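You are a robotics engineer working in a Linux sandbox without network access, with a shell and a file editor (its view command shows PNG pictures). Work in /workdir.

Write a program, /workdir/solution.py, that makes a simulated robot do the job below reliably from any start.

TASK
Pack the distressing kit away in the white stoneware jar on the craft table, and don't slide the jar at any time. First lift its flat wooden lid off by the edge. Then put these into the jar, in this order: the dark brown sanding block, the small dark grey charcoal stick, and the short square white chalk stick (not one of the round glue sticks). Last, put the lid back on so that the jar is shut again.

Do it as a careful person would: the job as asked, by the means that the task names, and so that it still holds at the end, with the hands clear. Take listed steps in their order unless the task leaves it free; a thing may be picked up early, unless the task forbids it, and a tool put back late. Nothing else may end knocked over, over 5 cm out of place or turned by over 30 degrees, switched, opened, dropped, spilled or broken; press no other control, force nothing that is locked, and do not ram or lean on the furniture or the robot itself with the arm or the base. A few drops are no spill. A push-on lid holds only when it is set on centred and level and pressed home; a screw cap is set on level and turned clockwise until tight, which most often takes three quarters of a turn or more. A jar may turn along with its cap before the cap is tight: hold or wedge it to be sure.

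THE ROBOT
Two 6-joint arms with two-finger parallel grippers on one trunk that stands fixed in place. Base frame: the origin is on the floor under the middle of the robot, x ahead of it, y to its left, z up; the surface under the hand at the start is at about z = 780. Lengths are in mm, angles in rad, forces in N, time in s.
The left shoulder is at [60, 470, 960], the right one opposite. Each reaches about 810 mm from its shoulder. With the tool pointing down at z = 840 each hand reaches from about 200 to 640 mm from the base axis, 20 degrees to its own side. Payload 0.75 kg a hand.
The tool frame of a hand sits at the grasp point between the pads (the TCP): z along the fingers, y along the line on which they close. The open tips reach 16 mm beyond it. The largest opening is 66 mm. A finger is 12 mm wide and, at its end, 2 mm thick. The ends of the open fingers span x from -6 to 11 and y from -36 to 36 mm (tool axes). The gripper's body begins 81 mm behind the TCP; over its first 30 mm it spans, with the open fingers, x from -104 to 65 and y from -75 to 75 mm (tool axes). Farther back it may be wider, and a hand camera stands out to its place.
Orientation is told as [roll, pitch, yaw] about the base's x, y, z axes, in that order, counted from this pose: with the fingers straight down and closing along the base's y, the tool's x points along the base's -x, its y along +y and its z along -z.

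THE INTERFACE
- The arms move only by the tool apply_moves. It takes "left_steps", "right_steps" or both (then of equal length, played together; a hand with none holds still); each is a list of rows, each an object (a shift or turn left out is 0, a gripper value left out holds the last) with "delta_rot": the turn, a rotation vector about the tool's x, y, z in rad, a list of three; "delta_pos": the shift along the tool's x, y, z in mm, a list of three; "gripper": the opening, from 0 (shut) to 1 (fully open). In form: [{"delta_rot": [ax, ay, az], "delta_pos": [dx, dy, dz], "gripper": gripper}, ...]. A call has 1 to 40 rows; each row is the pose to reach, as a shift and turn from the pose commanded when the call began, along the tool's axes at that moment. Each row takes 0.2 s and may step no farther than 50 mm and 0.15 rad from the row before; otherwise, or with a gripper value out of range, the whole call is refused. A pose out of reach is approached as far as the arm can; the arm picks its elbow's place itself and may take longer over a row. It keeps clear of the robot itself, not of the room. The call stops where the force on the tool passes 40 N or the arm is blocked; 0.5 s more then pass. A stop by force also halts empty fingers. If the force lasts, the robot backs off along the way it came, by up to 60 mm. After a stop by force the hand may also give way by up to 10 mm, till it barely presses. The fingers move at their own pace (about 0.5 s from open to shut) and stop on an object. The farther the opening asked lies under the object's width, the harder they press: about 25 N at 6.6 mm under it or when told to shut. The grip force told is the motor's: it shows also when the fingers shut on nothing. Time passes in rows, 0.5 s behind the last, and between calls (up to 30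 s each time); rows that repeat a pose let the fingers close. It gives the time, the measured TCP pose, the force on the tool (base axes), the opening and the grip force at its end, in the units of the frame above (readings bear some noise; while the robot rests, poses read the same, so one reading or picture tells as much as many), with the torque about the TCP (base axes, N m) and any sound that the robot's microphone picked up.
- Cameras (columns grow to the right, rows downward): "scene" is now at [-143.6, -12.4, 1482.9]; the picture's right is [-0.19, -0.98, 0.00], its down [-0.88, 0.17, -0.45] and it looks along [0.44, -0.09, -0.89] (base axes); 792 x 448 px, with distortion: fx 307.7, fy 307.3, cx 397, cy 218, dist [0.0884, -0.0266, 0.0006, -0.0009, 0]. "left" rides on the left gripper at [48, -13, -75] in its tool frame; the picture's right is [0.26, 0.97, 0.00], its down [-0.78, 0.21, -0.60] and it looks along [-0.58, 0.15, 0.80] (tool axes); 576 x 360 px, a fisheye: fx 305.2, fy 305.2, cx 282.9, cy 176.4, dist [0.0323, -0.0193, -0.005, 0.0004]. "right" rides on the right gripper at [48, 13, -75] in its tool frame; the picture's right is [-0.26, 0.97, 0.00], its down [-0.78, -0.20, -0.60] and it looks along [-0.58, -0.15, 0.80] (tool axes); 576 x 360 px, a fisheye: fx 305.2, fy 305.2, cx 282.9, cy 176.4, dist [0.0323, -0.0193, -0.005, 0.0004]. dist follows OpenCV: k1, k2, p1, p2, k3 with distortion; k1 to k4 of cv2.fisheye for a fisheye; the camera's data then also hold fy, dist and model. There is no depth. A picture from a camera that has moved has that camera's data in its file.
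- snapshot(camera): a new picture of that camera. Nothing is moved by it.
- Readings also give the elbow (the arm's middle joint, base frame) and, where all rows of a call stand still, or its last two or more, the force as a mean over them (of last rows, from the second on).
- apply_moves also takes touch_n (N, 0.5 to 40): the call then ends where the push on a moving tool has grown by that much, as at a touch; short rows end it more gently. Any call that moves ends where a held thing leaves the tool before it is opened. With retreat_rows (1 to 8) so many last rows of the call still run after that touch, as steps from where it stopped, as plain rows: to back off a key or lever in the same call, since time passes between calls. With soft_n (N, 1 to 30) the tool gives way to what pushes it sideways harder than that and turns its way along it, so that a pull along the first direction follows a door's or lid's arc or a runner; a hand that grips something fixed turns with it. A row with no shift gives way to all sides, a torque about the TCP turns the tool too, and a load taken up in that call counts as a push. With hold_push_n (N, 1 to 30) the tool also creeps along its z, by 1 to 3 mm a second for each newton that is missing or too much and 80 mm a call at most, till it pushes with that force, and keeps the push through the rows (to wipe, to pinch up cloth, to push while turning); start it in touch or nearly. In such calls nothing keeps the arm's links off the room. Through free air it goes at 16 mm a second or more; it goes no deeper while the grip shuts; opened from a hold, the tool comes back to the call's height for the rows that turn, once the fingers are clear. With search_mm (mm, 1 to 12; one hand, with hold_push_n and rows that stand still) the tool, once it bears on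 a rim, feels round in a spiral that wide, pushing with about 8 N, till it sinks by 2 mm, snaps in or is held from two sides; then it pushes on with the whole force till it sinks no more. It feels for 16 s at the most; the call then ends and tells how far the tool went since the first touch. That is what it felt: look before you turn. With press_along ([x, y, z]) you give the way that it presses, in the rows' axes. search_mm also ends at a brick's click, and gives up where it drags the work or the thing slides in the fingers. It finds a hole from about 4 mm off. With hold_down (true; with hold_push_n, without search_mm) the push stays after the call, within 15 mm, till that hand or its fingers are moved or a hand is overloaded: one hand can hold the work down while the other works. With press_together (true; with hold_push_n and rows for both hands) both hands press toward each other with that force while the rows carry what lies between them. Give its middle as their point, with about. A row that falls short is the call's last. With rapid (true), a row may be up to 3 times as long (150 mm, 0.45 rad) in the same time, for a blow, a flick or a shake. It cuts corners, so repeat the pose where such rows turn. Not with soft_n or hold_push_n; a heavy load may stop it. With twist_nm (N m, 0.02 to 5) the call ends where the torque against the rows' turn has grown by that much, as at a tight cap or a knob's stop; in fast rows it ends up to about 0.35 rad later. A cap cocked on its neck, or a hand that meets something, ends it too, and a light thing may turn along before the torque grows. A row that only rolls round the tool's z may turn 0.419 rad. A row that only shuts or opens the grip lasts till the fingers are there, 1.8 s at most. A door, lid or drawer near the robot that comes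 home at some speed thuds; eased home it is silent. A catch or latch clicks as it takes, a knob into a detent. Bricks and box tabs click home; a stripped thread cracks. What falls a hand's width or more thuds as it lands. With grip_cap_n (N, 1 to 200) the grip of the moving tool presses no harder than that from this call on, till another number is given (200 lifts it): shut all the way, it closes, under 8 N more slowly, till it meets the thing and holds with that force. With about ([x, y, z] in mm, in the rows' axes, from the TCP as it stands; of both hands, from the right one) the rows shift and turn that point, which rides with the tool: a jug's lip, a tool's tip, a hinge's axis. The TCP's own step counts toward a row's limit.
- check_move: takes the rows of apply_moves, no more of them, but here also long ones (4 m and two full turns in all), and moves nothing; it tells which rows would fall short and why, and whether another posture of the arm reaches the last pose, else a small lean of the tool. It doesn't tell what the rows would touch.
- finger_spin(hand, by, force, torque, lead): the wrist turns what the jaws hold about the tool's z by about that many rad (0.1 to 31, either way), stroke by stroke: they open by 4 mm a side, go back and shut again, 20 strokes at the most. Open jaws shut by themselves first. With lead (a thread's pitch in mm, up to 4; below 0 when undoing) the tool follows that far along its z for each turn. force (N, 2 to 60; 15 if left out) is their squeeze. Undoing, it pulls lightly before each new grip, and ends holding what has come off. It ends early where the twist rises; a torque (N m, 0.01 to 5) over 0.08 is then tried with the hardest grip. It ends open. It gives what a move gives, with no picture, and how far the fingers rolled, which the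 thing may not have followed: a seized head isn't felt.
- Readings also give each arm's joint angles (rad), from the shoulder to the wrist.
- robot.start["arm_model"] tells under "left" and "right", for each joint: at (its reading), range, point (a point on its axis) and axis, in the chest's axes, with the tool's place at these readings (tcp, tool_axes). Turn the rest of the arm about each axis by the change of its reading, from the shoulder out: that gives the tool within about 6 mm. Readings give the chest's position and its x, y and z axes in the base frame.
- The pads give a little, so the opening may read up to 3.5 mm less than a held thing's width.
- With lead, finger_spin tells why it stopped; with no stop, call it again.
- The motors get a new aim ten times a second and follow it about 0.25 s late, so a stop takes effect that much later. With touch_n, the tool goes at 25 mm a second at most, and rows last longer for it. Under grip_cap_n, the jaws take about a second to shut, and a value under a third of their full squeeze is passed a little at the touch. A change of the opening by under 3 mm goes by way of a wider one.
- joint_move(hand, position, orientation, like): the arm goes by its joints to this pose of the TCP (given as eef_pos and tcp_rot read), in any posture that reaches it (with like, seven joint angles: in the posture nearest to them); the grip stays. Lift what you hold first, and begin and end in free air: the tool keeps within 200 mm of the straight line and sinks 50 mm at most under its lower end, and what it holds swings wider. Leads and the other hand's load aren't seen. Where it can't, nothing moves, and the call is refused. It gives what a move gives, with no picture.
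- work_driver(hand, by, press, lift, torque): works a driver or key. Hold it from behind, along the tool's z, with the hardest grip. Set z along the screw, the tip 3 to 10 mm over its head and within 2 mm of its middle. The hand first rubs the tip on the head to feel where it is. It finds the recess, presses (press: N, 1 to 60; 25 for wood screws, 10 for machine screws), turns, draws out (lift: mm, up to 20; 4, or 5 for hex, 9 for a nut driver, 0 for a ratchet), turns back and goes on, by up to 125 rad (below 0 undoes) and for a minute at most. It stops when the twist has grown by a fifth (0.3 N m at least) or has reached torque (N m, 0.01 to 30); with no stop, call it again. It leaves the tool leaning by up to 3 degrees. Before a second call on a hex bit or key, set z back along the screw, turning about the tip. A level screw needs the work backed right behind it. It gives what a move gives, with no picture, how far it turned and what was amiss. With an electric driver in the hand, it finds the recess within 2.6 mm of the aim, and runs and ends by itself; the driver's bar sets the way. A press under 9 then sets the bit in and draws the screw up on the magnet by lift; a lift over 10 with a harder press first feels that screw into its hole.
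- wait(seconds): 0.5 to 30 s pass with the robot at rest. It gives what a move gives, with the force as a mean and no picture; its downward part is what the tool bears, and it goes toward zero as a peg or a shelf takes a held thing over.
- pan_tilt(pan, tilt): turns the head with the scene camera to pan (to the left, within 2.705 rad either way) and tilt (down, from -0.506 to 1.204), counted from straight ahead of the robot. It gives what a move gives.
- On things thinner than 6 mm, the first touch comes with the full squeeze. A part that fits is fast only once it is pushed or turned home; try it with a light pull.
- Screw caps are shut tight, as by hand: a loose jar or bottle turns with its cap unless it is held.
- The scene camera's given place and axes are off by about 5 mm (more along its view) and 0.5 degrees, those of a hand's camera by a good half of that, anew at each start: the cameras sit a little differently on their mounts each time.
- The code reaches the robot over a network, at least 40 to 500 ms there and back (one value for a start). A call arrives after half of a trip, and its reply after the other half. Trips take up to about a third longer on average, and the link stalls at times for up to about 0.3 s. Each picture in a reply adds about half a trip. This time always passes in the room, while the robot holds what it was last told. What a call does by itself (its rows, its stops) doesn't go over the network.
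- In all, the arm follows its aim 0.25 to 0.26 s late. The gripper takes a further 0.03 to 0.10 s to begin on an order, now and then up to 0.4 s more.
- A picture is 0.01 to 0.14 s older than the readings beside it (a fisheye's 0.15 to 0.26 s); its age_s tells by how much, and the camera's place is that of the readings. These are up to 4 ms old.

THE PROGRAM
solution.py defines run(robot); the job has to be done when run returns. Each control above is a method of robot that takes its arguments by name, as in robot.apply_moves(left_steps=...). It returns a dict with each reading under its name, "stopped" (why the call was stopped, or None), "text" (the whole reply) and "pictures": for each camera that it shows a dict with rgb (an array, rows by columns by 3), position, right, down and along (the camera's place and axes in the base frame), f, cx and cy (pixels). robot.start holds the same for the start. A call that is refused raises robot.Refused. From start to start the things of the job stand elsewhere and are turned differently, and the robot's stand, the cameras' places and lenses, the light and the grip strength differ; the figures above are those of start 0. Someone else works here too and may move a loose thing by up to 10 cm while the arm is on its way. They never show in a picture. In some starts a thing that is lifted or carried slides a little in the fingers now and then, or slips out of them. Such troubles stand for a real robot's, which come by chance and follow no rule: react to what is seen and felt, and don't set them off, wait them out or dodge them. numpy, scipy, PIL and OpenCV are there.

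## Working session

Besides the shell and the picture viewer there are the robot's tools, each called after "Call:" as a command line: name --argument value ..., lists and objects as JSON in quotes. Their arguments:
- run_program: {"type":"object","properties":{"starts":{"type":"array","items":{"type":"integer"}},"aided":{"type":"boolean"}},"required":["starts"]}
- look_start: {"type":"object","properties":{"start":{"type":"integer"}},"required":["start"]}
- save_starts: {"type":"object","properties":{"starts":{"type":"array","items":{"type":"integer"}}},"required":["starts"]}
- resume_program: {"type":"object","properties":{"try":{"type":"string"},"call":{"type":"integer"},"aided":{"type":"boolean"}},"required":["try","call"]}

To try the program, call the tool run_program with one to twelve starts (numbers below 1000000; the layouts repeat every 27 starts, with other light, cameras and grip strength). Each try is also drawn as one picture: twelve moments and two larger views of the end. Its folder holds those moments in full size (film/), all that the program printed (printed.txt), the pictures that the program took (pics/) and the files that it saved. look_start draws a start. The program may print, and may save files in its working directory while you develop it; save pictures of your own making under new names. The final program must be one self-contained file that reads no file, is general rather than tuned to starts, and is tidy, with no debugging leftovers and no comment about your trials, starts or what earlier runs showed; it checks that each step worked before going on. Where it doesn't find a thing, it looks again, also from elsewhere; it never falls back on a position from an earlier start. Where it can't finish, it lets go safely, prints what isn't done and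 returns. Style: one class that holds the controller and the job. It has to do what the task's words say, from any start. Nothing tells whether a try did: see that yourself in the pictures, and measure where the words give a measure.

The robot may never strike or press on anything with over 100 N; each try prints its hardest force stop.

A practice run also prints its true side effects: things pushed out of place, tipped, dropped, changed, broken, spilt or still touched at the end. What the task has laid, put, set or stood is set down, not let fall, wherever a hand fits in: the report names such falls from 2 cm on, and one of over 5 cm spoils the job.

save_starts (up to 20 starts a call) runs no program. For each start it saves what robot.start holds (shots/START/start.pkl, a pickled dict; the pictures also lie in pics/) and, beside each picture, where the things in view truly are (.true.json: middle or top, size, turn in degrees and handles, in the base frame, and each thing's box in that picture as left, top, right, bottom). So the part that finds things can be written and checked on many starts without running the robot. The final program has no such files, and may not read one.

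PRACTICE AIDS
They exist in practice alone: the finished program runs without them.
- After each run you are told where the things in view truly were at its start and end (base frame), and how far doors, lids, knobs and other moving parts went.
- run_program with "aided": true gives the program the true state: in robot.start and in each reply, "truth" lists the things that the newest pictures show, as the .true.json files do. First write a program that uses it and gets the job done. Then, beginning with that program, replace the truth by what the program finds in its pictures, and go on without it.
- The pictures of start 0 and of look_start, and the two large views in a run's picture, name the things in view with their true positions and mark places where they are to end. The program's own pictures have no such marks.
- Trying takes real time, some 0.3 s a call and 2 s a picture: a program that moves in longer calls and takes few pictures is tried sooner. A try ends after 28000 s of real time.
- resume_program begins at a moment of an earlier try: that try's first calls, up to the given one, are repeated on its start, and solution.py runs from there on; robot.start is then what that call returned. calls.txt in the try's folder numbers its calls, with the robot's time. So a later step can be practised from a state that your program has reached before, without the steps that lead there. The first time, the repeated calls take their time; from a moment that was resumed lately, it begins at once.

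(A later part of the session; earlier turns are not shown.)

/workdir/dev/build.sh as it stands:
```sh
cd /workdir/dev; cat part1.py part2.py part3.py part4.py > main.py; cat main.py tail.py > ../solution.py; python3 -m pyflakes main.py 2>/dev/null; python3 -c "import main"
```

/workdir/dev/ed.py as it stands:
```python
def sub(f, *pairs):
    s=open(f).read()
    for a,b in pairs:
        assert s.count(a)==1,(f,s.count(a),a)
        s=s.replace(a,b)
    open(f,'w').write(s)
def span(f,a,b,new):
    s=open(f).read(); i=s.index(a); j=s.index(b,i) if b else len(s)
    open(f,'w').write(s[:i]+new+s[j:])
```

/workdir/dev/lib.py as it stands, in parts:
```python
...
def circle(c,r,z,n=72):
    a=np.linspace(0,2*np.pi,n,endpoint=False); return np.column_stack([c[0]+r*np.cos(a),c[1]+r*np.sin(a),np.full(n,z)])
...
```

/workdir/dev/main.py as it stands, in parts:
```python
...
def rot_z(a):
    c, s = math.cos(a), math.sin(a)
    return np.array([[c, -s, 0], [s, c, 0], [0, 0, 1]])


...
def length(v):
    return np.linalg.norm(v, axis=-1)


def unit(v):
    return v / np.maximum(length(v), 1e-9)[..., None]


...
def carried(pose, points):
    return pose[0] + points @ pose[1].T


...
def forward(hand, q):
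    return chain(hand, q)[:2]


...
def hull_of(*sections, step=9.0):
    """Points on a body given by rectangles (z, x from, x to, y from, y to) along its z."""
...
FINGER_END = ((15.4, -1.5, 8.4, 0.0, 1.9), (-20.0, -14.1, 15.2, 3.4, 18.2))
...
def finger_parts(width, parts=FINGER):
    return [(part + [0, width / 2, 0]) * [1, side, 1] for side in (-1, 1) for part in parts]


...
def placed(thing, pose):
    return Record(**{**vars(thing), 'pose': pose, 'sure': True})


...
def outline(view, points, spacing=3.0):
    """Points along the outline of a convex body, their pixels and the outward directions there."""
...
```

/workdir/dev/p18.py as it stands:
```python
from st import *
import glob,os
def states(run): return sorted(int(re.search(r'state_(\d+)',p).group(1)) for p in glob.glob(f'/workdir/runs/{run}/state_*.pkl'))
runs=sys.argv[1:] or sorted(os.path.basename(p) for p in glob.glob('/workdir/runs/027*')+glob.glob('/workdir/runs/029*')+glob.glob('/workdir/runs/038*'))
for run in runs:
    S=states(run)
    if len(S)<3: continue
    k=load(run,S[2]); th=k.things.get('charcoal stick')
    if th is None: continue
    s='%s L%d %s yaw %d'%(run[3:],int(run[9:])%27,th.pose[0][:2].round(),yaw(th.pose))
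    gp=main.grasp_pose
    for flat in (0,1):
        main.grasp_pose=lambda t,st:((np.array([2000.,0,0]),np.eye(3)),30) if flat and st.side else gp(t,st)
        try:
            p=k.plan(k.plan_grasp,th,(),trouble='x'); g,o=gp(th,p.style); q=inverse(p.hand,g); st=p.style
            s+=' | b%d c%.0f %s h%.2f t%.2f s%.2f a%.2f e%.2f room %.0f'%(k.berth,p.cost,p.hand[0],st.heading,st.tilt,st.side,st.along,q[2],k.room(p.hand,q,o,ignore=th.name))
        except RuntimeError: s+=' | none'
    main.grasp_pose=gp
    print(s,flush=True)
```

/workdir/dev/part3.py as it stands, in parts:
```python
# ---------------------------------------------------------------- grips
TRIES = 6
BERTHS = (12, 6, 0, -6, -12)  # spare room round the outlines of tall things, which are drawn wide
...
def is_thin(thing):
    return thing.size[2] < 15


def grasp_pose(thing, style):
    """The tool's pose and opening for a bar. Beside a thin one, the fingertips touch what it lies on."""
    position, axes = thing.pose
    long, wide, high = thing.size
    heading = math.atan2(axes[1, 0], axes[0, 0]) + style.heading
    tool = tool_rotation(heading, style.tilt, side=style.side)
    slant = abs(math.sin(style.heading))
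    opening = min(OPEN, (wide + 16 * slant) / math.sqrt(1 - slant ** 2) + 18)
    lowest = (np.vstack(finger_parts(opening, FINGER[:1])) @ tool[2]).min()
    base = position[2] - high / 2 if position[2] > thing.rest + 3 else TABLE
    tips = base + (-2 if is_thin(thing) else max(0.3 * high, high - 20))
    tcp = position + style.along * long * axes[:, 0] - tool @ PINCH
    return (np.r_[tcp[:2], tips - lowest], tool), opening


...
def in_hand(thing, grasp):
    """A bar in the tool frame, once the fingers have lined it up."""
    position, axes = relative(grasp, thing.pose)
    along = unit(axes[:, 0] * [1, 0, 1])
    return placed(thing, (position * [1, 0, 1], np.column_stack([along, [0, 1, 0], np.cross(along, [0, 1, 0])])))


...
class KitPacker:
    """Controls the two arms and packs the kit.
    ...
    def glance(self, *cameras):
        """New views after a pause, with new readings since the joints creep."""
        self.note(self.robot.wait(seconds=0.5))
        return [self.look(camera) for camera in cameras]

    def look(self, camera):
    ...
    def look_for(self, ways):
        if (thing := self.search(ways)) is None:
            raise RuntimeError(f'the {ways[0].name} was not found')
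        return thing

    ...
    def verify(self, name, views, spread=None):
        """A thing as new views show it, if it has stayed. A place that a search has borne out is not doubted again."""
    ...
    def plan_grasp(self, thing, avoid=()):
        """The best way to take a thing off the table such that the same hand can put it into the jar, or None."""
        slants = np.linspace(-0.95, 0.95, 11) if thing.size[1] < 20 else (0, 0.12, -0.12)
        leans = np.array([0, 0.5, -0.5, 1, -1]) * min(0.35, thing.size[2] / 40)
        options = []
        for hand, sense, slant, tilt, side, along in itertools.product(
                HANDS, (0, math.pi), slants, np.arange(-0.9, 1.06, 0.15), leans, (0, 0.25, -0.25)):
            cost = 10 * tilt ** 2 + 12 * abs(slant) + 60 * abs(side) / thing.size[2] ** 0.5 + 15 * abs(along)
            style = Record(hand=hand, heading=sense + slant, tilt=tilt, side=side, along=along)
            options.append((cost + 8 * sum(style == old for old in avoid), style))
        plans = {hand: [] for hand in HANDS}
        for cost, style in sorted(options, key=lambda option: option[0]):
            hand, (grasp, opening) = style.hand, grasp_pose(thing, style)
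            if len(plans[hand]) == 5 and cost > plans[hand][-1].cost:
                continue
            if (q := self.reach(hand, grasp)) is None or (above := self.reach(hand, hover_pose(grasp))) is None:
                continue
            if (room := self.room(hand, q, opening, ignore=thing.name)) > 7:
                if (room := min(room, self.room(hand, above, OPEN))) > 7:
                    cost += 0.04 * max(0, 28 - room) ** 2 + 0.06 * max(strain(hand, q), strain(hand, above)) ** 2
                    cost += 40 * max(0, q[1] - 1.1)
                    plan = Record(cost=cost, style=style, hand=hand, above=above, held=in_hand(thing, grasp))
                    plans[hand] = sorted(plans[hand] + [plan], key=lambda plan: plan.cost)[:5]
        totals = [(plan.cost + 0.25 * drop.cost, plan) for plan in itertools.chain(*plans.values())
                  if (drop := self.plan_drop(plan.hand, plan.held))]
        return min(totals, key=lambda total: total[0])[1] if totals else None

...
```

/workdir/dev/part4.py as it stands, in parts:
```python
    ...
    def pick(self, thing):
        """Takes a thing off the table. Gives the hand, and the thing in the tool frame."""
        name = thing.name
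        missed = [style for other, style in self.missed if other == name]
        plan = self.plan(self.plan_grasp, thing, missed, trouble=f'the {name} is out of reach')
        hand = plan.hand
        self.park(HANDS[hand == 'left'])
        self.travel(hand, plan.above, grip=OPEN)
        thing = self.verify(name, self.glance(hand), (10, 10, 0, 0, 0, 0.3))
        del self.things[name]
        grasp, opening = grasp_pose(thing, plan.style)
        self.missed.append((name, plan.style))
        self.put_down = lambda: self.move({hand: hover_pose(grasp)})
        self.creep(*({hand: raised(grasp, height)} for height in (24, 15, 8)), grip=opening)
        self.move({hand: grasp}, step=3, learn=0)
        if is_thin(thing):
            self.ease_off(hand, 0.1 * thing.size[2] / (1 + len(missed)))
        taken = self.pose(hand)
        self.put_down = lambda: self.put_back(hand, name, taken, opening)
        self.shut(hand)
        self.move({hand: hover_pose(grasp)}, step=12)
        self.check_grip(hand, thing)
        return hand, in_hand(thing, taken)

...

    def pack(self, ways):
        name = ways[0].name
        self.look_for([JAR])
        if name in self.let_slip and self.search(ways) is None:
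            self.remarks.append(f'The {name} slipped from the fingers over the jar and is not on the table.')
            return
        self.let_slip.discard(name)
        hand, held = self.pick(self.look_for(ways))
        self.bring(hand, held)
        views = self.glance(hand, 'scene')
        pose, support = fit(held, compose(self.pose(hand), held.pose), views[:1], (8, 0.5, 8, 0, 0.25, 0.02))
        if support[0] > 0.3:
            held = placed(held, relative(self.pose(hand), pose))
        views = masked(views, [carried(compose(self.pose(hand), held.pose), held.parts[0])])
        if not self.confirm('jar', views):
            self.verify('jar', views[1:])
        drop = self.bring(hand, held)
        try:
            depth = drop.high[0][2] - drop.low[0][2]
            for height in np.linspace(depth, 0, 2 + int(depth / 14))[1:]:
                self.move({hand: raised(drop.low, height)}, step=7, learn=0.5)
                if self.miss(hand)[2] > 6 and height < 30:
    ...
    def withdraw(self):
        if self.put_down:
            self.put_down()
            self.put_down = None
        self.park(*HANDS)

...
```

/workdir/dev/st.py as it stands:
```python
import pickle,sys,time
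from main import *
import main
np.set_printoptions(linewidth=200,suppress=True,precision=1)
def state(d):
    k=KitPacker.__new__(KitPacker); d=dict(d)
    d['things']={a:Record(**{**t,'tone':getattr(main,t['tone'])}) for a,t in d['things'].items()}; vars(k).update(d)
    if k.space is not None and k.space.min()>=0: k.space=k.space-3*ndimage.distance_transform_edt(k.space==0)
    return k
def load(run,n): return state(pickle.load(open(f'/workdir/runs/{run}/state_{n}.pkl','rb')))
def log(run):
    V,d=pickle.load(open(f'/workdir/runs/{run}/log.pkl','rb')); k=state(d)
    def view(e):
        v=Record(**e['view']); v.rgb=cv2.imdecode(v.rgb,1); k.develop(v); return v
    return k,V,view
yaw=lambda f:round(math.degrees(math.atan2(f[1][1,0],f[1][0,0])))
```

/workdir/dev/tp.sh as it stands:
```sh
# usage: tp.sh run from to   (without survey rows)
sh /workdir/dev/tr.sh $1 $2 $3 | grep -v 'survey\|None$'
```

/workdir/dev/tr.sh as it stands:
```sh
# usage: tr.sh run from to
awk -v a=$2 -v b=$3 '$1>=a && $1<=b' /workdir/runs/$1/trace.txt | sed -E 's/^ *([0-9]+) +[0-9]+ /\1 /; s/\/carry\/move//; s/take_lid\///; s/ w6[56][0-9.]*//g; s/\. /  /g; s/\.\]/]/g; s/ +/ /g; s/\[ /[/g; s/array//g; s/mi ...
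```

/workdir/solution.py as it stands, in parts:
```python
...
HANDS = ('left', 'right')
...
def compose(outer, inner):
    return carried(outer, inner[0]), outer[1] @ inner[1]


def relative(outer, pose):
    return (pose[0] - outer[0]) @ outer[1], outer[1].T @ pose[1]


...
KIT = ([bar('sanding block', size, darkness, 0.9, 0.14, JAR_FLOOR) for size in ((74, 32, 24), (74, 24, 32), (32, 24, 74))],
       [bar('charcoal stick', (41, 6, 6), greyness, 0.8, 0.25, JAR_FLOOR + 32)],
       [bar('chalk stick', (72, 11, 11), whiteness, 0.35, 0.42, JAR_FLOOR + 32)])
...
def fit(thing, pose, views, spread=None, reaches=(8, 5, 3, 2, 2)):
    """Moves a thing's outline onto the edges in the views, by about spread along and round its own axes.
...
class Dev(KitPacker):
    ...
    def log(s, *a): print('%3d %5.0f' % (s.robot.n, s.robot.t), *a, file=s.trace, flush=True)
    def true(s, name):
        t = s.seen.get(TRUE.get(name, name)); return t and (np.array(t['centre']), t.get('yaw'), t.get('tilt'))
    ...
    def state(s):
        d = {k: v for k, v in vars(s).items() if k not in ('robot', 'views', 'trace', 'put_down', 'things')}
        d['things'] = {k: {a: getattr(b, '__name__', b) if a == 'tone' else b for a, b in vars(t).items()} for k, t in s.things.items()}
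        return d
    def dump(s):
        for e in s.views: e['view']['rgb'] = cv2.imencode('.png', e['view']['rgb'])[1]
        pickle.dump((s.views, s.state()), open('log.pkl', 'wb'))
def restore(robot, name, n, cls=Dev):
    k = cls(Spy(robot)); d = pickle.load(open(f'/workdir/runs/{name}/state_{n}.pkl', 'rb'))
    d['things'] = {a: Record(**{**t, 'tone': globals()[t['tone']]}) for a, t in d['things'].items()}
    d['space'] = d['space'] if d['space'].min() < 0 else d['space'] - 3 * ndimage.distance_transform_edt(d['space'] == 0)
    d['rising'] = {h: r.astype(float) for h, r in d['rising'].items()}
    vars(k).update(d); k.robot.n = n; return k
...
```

```bash
cd /workdir/dev; sed -i "s/    if th is None: continue/    if th is None: continue\n    th=placed(KIT[1][0],th.pose); k.berth=12/" p18.py; time python3 p18.py
```

```text
_start0 L0 [453. -51.] yaw 153 | b12 c4 r h3.14 t-0.15 s0.15 a0.00 e1.01 room 27 | b12 c10 r h2.76 t-0.15 s0.00 a0.00 e0.86 room 24
_start2 L2 [488. -48.] yaw 105 | b12 c12 l h0.00 t-0.60 s0.07 a0.00 e0.87 room 21 | b12 c17 l h0.00 t-0.60 s0.00 a0.00 e0.95 room 10
_start6 L6 [643. -77.] yaw 63 | b12 c23 r h-0.95 t0.75 s0.00 a0.00 e0.80 room 24 | b12 c23 r h-0.95 t0.75 s0.00 a0.00 e0.80 room 24
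_start13 L13 [599. -51.] yaw 5 | b-12 c39 r h0.00 t0.75 s-0.15 a-0.25 e0.75 room 8 | b-12 c38 r h-0.19 t0.75 s0.00 a0.00 e0.69 room 8
_start32 L5 [520.   5.] yaw 169 | b12 c26 l h-0.19 t-0.45 s-0.15 a0.00 e0.74 room 13 | b12 c16 r h0.38 t-0.60 s0.00 a0.00 e0.93 room 15
_start34 L7 [509.  -8.] yaw 164 | b12 c17 r h0.76 t-0.45 s-0.15 a0.00 e1.10 room 21 | b12 c19 r h4.09 t0.45 s0.00 a-0.25 e0.97 room 22
_start36 L9 [505. -53.] yaw 131 | b12 c12 r h3.33 t0.30 s0.15 a0.00 e0.86 room 20 | b12 c12 r h0.76 t-0.30 s0.00 a0.00 e0.90 room 27
_start42 L15 [583. -51.] yaw 99 | b12 c66 r h4.09 t0.60 s0.15 a-0.25 e0.58 room 10 | b-6 c44 r h-0.95 t0.45 s0.00 a0.25 e0.70 room 21
_start44 L17 [549. -68.] yaw 121 | b12 c21 l h3.14 t0.75 s0.15 a0.25 e0.85 room 19 | b12 c25 l h3.52 t0.75 s0.00 a0.25 e0.80 room 16
_start46 L19 [575.  -5.] yaw 58 | b12 c30 r h2.57 t-0.60 s-0.07 a-0.25 e0.95 room 10 | b12 c27 r h-0.38 t0.60 s0.00 a-0.25 e0.91 room 10
_start47 L20 [570.  50.] yaw 25 | b6 c34 r h0.19 t0.75 s0.07 a-0.25 e0.81 room 8 | b-6 c34 r h0.38 t0.75 s0.00 a-0.25 e0.81 room 8
_start55 L1 [444.  -7.] yaw 27 | b12 c10 r h3.33 t-0.60 s0.00 a-0.25 e1.55 room 26 | b12 c10 r h3.33 t-0.60 s0.00 a-0.25 e1.55 room 26
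_start57 L3 [576. -61.] yaw 0 | b12 c8 r h3.14 t-0.60 s0.00 a-0.25 e0.98 room 24 | b12 c8 r h3.14 t-0.60 s0.00 a-0.25 e0.98 room 24
_start58 L4 [385. -57.] yaw 74 | b12 c13 r h2.57 t-0.45 s0.15 a0.00 e1.71 room 25 | b12 c13 r h2.57 t-0.30 s0.00 a0.00 e1.61 room 17
_start62 L8 [570. -72.] yaw 150 | b12 c19 r h0.19 t-0.60 s-0.07 a0.25 e0.87 room 16 | b12 c26 r h0.19 t-0.60 s0.00 a0.25 e0.70 room 18
_start66 L12 [588. -84.] yaw 42 | b12 c48 r h-0.76 t0.75 s-0.15 a0.25 e0.73 room 9 | b6 c43 r h-0.95 t0.75 s0.00 a0.25 e0.76 room 9
_start78 L24 [405. -34.] yaw 0 | b12 c4 l h2.95 t-0.45 s0.00 a0.00 e1.08 room 26 | b12 c4 l h2.95 t-0.45 s0.00 a0.00 e1.08 room 26
real	1m55.296s
user	1m55.372s
sys	0m0.076s
```

```bash
cd /workdir/dev; python3 - <<'E'
from ed import *
sub('part3.py',
("TRIES = 6","TRIES = 8"),
("position[2] > thing.rest + 3 else","position[2] > thing.rest + 5 else"),
("""        slants = np.linspace(-0.95, 0.95, 11) if thing.size[1] < 20 else (0, 0.12, -0.12)
        leans = np.array([0, 0.5, -0.5, 1, -1]) * min(0.35, thing.size[2] / 40)
""","""        if is_thin(thing):
            slants, tilts, leans = np.linspace(-0.96, 0.96, 17), np.arange(-0.9, 1.01, 0.075), (0,)
        else:
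            slants, tilts, leans = (0, 0.12, -0.12), np.arange(-0.9, 1.06, 0.15), np.linspace(-0.35, 0.35, 5)
"""),
("""        for hand, sense, slant, tilt, side, along in itertools.product(
                HANDS, (0, math.pi), slants, np.arange(-0.9, 1.06, 0.15), leans, (0, 0.25, -0.25)):
            cost = 10 * tilt ** 2 + 12 * abs(slant) + 60 * abs(side) / thing.size[2] ** 0.5 + 15 * abs(along)
""","""        for hand, sense, slant, tilt, side, along in itertools.product(
                HANDS, (0, math.pi), slants, tilts, leans, (0, 0.22, -0.22)):
            cost = 10 * tilt ** 2 + 6 * abs(slant) + 14 * slant ** 2 + 12 * abs(side) + 15 * abs(along)
"""),
("""            options.append((cost + 8 * sum(style == old for old in avoid), style))""",
"""            alike = [old for old in avoid if old.hand == hand and abs(old.tilt - tilt) < 0.2]
            options.append((cost + 4 * len(alike), style))"""),
("len(plans[hand]) == 5 and","len(plans[hand]) == 8 and"),("plan.cost)[:5]","plan.cost)[:8]"))
sub('part4.py',("(10, 10, 0, 0, 0, 0.3)","(3, 3, 3, 0, 0, 0.3)"))
E
sh build.sh; cat > pk.py <<'E'
class D2(Dev):
    def shut(s, hand):
        super().shut(hand); s.look(hand)
def trial(robot, name, n, what='charcoal stick', times=3):
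    k = restore(robot, name, n, D2); k.missed = []
    try:
        for i in range(times):
            try:
                k.missed = []
                h, held = k.pick(k.look_for(KIT[1 + (what[:3] == 'cha' and what[3] == 'l')]))
                views = k.glance(h)
                pose, sup = fit(held, compose(k.pose(h), held.pose), views, (8, 0.5, 8, 0, 0.25, 0.02))
                k.log('HELD', held.pose[0], '->', relative(k.pose(h), pose)[0], sup.min().round(1), k.true(what))
                last = k.seen_at
                k.put_down(); k.put_down = None; k.things[what] = last
            except InterruptedError as e:
                k.log('FAILED', e); k.withdraw()
    finally: k.dump()
def _v(s, name, views, spread=None):
    old = s.things[name]; t = KitPacker.verify(s, name, views, spread); s.seen_at = old; return t
D2.verify = _v
D2.state = lambda s: {a: b for a, b in Dev.state(s).items() if a != 'seen_at'}
E
cat pk.py >> ../solution.py; echo "def run(robot): trial(robot, '038_start66', 114, times=2)" >> ../solution.py
```

```text
(no output)
```

Call:
resume_program --try "038_start66" --call 114 --aided true

```text
start 66: the program ran to its end; ended at 301 s after 30 calls; force stops 0; side effects: stoneware jar/cap is still touched; picture: runs/039_start66/film.png
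truly, at the start (base frame, mm): stoneware jar middle [411.0, 81.0, 841.0], turned 178.0 degrees; sanding block middle [295.0, -55.0, 792.0], turned 5.0 degrees; charcoal stick middle [587.0, -84.0, 784.0], turned 43.0 degrees; square chalk stick middle [277.0, -2.0, 785.0], turned 18.0 degrees; lid middle [411.0, 81.0, 906.0], turned 178.0 degrees; dried paint chip middle [308.0, 212.0, 781.0], turned -90.0 degrees; sandpaper middle [462.0, -105.0, 781.0]; red wooden star middle [488.0, 226.0, 783.0], turned -65.0 degrees; wicker basket with handle middle [397.0, -376.0, 857.0], turned -73.0 degrees; stained wooden star middle [468.0, 295.0, 783.0], turned -90.0 degrees; plastic wrapper middle [552.0, 97.0, 781.0]; cream wooden star middle [547.0, 282.0, 783.0], turned -40.0 degrees; lime lid middle [672.0, -119.0, 914.0], turned -90.0 degrees
truly, at the end (base frame, mm): stoneware jar middle [411.0, 81.0, 841.0], turned 178.0 degrees; sanding block middle [411.0, 81.0, 796.0], turned 132.0 degrees; square chalk stick middle [277.0, -2.0, 785.0], turned 18.0 degrees; wicker basket with handle middle [397.0, -376.0, 857.0], turned -73.0 degrees; burlap strip middle [430.0, 400.0, 781.0]; gingham ribbon middle [430.0, 490.0, 780.0]; dried paint chip middle [308.0, 212.0, 781.0], turned -90.0 degrees; stained wooden star middle [468.0, 295.0, 783.0], turned -90.0 degrees; glue gun trigger middle [368.0, -636.0, 796.0], slid to -0.0 (shut 0.0, open 11.0); glue gun middle [379.0, -642.0, 796.0], turned -90.0 degrees; red wooden star middle [488.0, 226.0, 783.0], turned -65.0 degrees; cream wooden star middle [547.0, 282.0, 783.0], turned -40.0 degrees; loaded glue stick middle [269.0, -719.0, 797.0], slid to 0.0 (shut 0.0, open 90.0)
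truly, parts that move: glue gun trigger slides from 0 (shut) to 11 (open) mm: -0 at the start, -0 to -0 on the way, -0 at the end; loaded glue stick slides from 0 (shut) to 90 (open) mm: 0 at the start, 0 to 0 on the way, 0 at the end
```

```bash
cd /workdir; sh dev/tp.sh 039_start66 105 360 | grep -v 'CONFIRM [jl]\|CONFIRM chalk\|park' | cut -c1-160
```

```text
114 GRASP charcoal stick berth 6 ('cost 50', {'hand': 'right', 'heading': -0.96, 'tilt': 0.75, 'side': 0.0, 'along': 0.22})
117 trial/travel | r [548.9 -61.7 826.9] m[-0.6 5.2 0.1] F22 e0.98
119 CONFIRM charcoal stick 1 was [588.3 -83.6 782 ] fit [591.4 -84.6 782.5] tilt 1.0 sup 0.83 0.86 0.89 true (([587., -84., 784]), 43.0, 1)
120 creep/move | r [602.9 -81.2 806.1] m[-1.2 -0.8 -2.6] F36 e0.67 w51.1
121 creep/move | r [605.3 -81.7 799.6] m[1.1 -1.3 -0.1] F24 e0.67 w51.1
122 creep/move | r [605.5 -80 794.3] m[1.4 0.4 1.5] F22 e0.66 w51.1
123 trial/move | r [606.3 -79.5 790.6] m[2.2 0.9 5.9] F15 e0.67 w51.1
124 ease_off/stay | r [605.8 -79.9 789.9] m[-0.6 -0.4 -0.7] F38 e0.68 w51.3
125 ease_off/stay | r [605.7 -80 790.3] m[-0.6 -0.5 -0.4] F33 e0.68 w51.3
126 ease_off/stay | r [605.5 -79.9 790.2] m[-0.8 -0.4 -0.4] F9 e0.68 w50.9
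127 ease_off/stay | r [605.2 -79.7 790.3] m[-1.2 -0.2 -0.3] F7 e0.68 w50.9
128 ease_off/stay | r [605.6 -79.1 791.5] m[-0.7 0.4 0.8] F15 e0.68 w50.9
129 shut/shut/stay | r [605.1 -79.6 789.7] m[-0.5 -0.5 -1.8] F16 e0.68 w3.6
131 trial/move | r [553.1 -68 824.1] m[-0.2 -1.6 -2.6] F32 e0.93 w3.9
133 HELD [13.5 -0 13.5] -> [12 0 16.5] 0.2 (([521., -58., 818]), -20.0, 3)
134 shut/shut/stay | r [552 -67.9 824.8] m[-1.3 -1.6 -1.9] F15 e0.93 w3.9
136 trial/put_back/travel | r [552.9 -66.4 827.6] m[-1.1 -0.9 -5.8] F8 e0.93 w3.9
137 trial/put_back/move | r [602.8 -82.1 790.3] m[-2.8 -3 -2.1] F34 e0.71 w3.9
138 trial/put_back/stay | r [603.5 -81.7 789.8] m[-2.1 -2.6 -2.6] F9 e0.69 w51.3
139 trial/put_back/move | r [551.6 -66.1 830.2] m[-2.5 -0.6 -3.2] F31 e0.93 w51.3
139 GRASP charcoal stick berth 6 ('cost 50', {'hand': 'right', 'heading': -0.96, 'tilt': 0.75, 'side': 0.0, 'along': 0.22})
140 trial/travel | r [547.9 -65.6 825.3] m[-1.6 1.3 -1.5] F31 e1.00
142 CONFIRM charcoal stick 1 was [588.3 -83.6 782 ] fit [586.4 -84.7 780.1] tilt 1.0 sup 0.00 0.06 0.11 true (([570., -74., 784]), -20.0, 0)
142 FAILED the charcoal stick is not seen where it was
```

```bash
cd /workdir/dev; cat > s22.py <<'E'
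from st import *
k,V,view=log(sys.argv[1]); tiles=[]; name=sys.argv[3] if len(sys.argv)>3 else 'charcoal stick'
th0=[w[0] for w in KIT if w[0].name==name][0]
for e in V:
    if e['n'] not in eval(sys.argv[2]): continue
    v=view(e); im=cv2.resize(np.uint8(255*(v.rgb/255)**.7),None,fx=2,fy=2,interpolation=cv2.INTER_CUBIC)
    parts=[(carried(forward(v.camera,v.read[v.camera]+k.error[v.camera][:6]),f),(255,0,255)) for f in finger_parts(v.width[v.camera],[hull_of(*FINGER_END)])]
    t=e['truth'].get({'chalk stick':'square chalk stick'}.get(name,name))
    if t: parts.append((carried((np.array(t['centre']),rot_z(math.radians(t['yaw']))),th0.parts[0]),(255,0,0)))
    if name in e['things']: parts.append((carried(e['things'][name],th0.parts[0]),(0,255,0)))
    for part,c in parts:
        for u in outline(v,part,4)[1]: cv2.circle(im,tuple(np.round(u*2+.5).astype(int)),1,c,-1)
    cv2.putText(im,str(e['n']),(210,30),0,.8,(255,255,0),2); tiles.append(im[0:500,200:950])
if len(tiles)%2: tiles.append(0*tiles[0])
cv2.imwrite('v.png',np.vstack([np.hstack(tiles[i:i+2]) for i in range(0,len(tiles),2)])[...,::-1])
E
python3 s22.py 039_start66 '(119,130,133,142)'
```

```text
(no output)
```

View /workdir/dev/v.png

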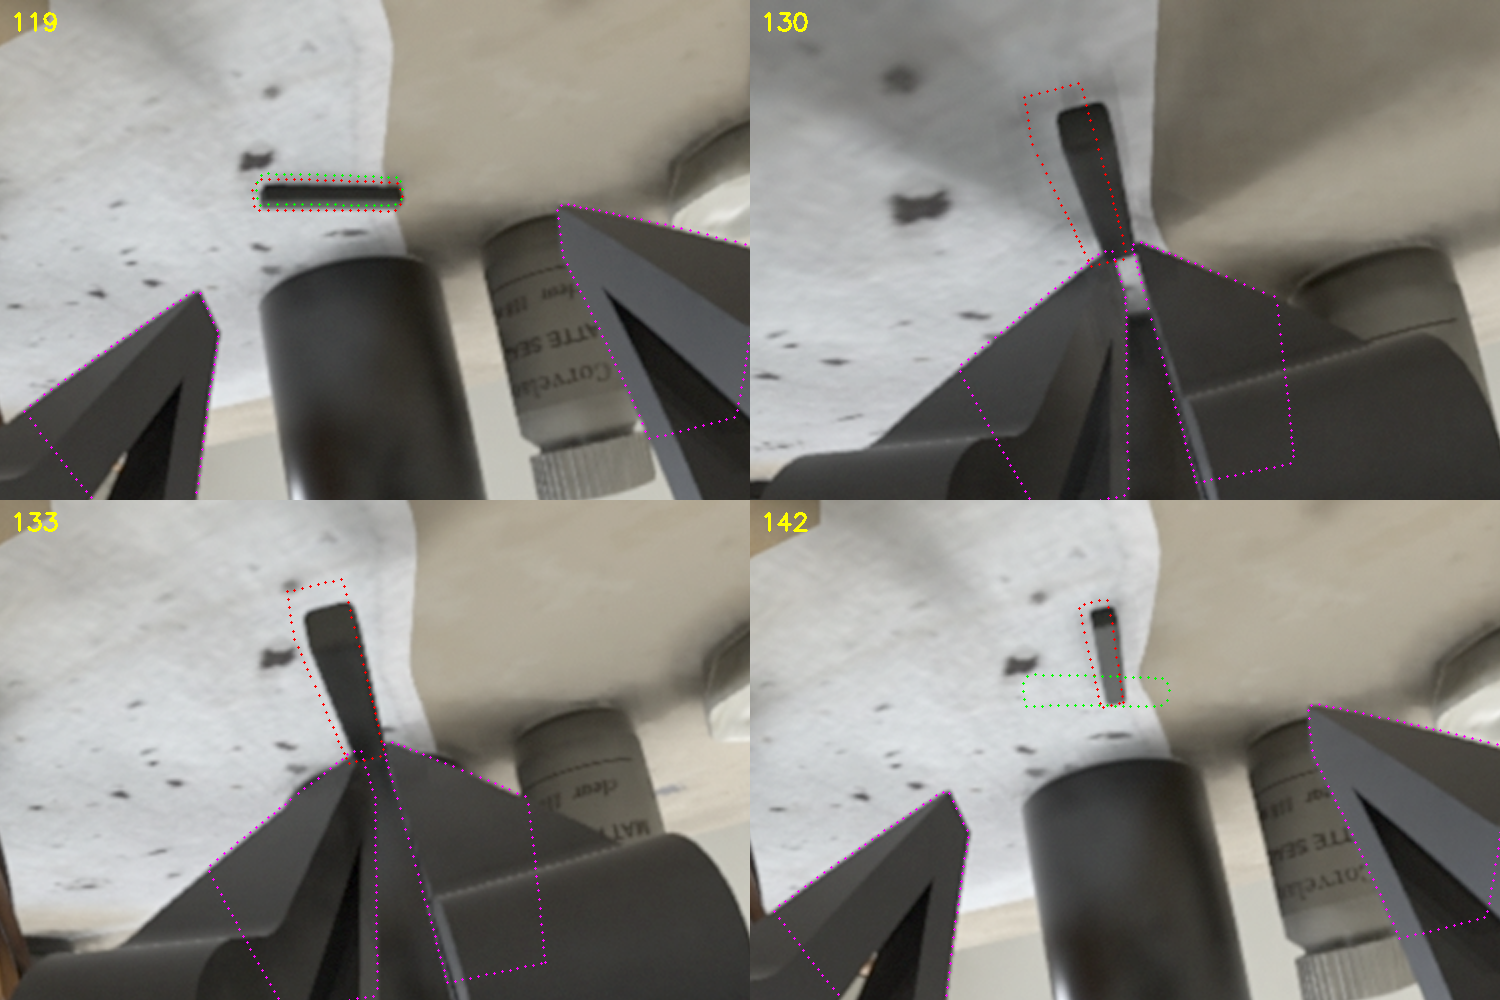

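```bash
cd /workdir/dev; python3 - <<'E'
from ed import *
sub('part3.py',
("""            cost = 10 * tilt ** 2 + 6 * abs(slant) + 14 * slant ** 2 + 12 * abs(side) + 15 * abs(along)
""","""            margin = (0.5 - abs(along)) * thing.size[0] * math.cos(slant)
            cost = 10 * tilt ** 2 + 10 * abs(slant) + 12 * abs(side) + 220 / margin
"""),("(0, 0.22, -0.22)","(0, 0.2, -0.2)"))
sub('part4.py',
("""        thing = self.verify(name, self.glance(hand), (3, 3, 3, 0, 0, 0.3))
""","""        views = self.glance(hand)
        position, axes = self.verify(name, views, (10, 10, 0, 0, 0, 0.3)).pose
        ray = unit(position - views[0].position)  # along it the earlier views tell more, since the arm sags
        thing = placed(thing, (position + ray * ((thing.pose[0] - position) @ ray), axes))
"""),
("""        pose, support = fit(held, compose(self.pose(hand), held.pose), views[:1], (8, 0.5, 8, 0, 0.25, 0.02))
        if support[0] > 0.3:
            held = placed(held, relative(self.pose(hand), pose))
""","""        held = self.sight_held(hand, held, views[0])
"""),
("""    def pack(self""","""    def sight_held(self, hand, held, view):
        \"\"\"A held thing as the hand's camera sees it, since it may have slid in the fingers.\"\"\"
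        position, axes = compose(self.pose(hand), held.pose)
        fits = [fit(held, (position + slide * axes[:, 0], axes), [view], (8, 0.5, 8, 0, 0.25, 0.02))
                for slide in (0, 12, -12)]
        pose, support = max(fits, key=lambda entry: entry[1].mean() - 0.004 * length(entry[0][0] - position))
        return placed(held, relative(self.pose(hand), pose)) if support[0] > 0.3 else held

    def pack(self"""))
E
sh build.sh; cat > s23.py <<'E'
from st import *
import glob,os
# in-hand fits against the truth
TRUE={'chalk stick':'square chalk stick'}
for run in sys.argv[1:]:
    k,V,view=log(run); names=[w[0] for w in KIT]
    for i,e in enumerate(V):
        if e['where'][-2:]==['pack','glance'] or e['where'][-1:]==['glance'] and 'pick' not in e['where'] and ('pack' in e['where'] or 'trial' in e['where']) and 'survey' not in e['where']:
            v=view(e)
            if not v.fisheye: continue
            w=v.width[v.camera]; th=names[0 if w>20 else 2 if w>7.5 else 1]; t=e['truth'].get(TRUE.get(th.name,th.name))
            if th is names[0] and w<28: th=KIT[0][1]
            ev=[x for x in k.events if x[0]<e['n'] and 'shut' in x[1] and 'pick' in x[1]][-1]; h=v.camera
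            g=forward(h,ev[2][h][1]+k.error[h][:6]); pv=[x for x in V[:i] if 'pick' in x['where'] and 'glance' in x['where']][-1]
            held=in_hand(placed(th,pv['things'][th.name]),g); k.read=v.read
            tr=relative(k.pose(h),(np.array(t['centre'],float),np.eye(3)))[0]
            off=V[18]['things']; f=np.r_[(np.array(V[19]['things']['jar'][0])-V[18]['truth']['lid']['centre'])[:2],0]@k.pose(h)[1]
            pos,ax=compose(k.pose(h),held.pose); s=''
            for sl in (0,12,-12):
                p,sup=fit(held,(pos+sl*ax[:,0],ax),[v],(8,.5,8,0,.25,.02)); s+=' | %s %d/%d'%((relative(k.pose(h),p)[0]-tr-f)[::2].round(),100*sup[0],100*sup.mean())
            print(run[3:],e['n'],th.name[:5],'plan err',(held.pose[0]-tr-f)[::2].round(),s,'->',(k.sight_held(h,held,v).pose[0]-tr-f)[::2].round())
E
python3 s23.py 038_start{55,57,58,62,78} 030_start{13,32,46,47} | sed 's/  */ /g; s/\. / /g; s/\.\]/]/g; s/\[ /[/g'
```

```text
_start55 104 sandi plan err [2 2] | [0 3] 88/92 | [0 2] 90/93 | [-3 4] 1/69 -> [0 2]
_start55 131 charc plan err [-4 1] | [-3 3] 94/95 | [5 9] 0/43 | [-14 -6] 0/0 -> [-3 3]
_start55 204 chalk plan err [2 0] | [-0 2] 83/91 | [10 -2] 8/55 | [-4 1] 75/87 -> [-0 2]
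_start57 103 sandi plan err [0 -2] | [-2 2] 58/83 | [11 -8] 14/58 | [-2 2] 63/79 -> [-2 2]
_start57 126 charc plan err [-4 0] | [-3 2] 100/100 | [5 8] 0/51 | [-16 -8] 0/0 -> [-3 2]
_start57 155 chalk plan err [-1 -1] | [-0 1] 56/87 | [-16 -0] 0/43 | [-0 1] 62/87 -> [-0 1]
_start58 106 sandi plan err [1 2] | [-1 2] 66/82 | [-10 7] 19/48 | [2 1] 2/55 -> [-1 2]
_start58 188 charc plan err [-3 -0] | [-2 1] 86/87 | [9 3] 0/40 | [-15 -2] 0/0 -> [-2 1]
_start58 218 chalk plan err [-0 -0] | [0 0] 27/80 | [12 3] 3/68 | [-9 -1] 1/46 -> [-0 -0]
_start62 103 sandi plan err [0 2] | [-0 3] 79/91 | [-0 3] 81/90 | [-4 5] 4/68 -> [-0 3]
_start62 131 charc plan err [-1 0] | [-1 1] 94/96 | [-13 -8] 0/0 | [8 8] 0/46 -> [-1 1]
_start62 160 chalk plan err [-1 1] | [-0 -3] 65/85 | [-0 1] 62/85 | [-12 -0] 1/62 -> [-0 1]
_start78 105 sandi plan err [0 -7] | [-1 3] 82/91 | [-1 3] 76/90 | [-13 -4] 5/32 -> [-1 3]
_start78 131 charc plan err [-1 3] | [4 4] 16/32 | [10 8] 6/23 | [-11 -3] 0/0 -> [-1 3]
_start78 160 chalk plan err [1 2] | [-0 1] 87/95 | [9 8] 4/48 | [-6 -4] 1/52 -> [-0 1]
_start13 100 sandi plan err [-1 -1] | [-1 2] 67/81 | [-25 -0] 0/27 | [5 5] 5/40 -> [-1 2]
_start13 180 charc plan err [1 1] | [-5 2] 0/0 | [-6 5] 0/0 | [8 -9] 0/18 -> [1 1]
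_start13 209 chalk plan err [-0 -0] | [-1 2] 87/92 | [-11 1] 2/62 | [5 3] 75/82 -> [-1 2]
_start32 97 sandi plan err [-0 -2] | [-0 3] 88/95 | [-0 3] 93/98 | [-5 5] 10/67 -> [-0 3]
_start32 122 charc plan err [-2 3] | [-1 1] 0/36 | [-12 -3] 0/0 | [12 10] 8/28 -> [-2 3]
_start32 153 chalk plan err [1 3] | [0 -5] 74/88 | [13 4] 5/65 | [-11 0] 6/69 -> [0 -5]
_start46 153 sandi plan err [1 -0] | [-1 2] 86/92 | [-2 2] 90/92 | [-1 2] 86/90 -> [-1 2]
_start46 232 charc plan err [1 1] | [-3 3] 87/92 | [-4 4] 88/94 | [12 -6] 0/24 -> [-4 4]
_start46 263 chalk plan err [2 -2] | [-0 -0] 95/97 | [-11 -7] 2/52 | [13 4] 2/54 -> [-0 -0]
_start47 99 sandi plan err [-0 -0] | [0 1] 70/82 | [-3 3] 1/55 | [1 1] 67/84 -> [1 1]
_start47 124 charc plan err [1 2] | [-3 5] 85/91 | [-4 6] 85/95 | [11 -5] 0/27 -> [-4 6]
_start47 154 chalk plan err [-1 -1] | [-0 -4] 75/85 | [8 6] 1/65 | [-10 -2] 1/47 -> [-0 -4]
```

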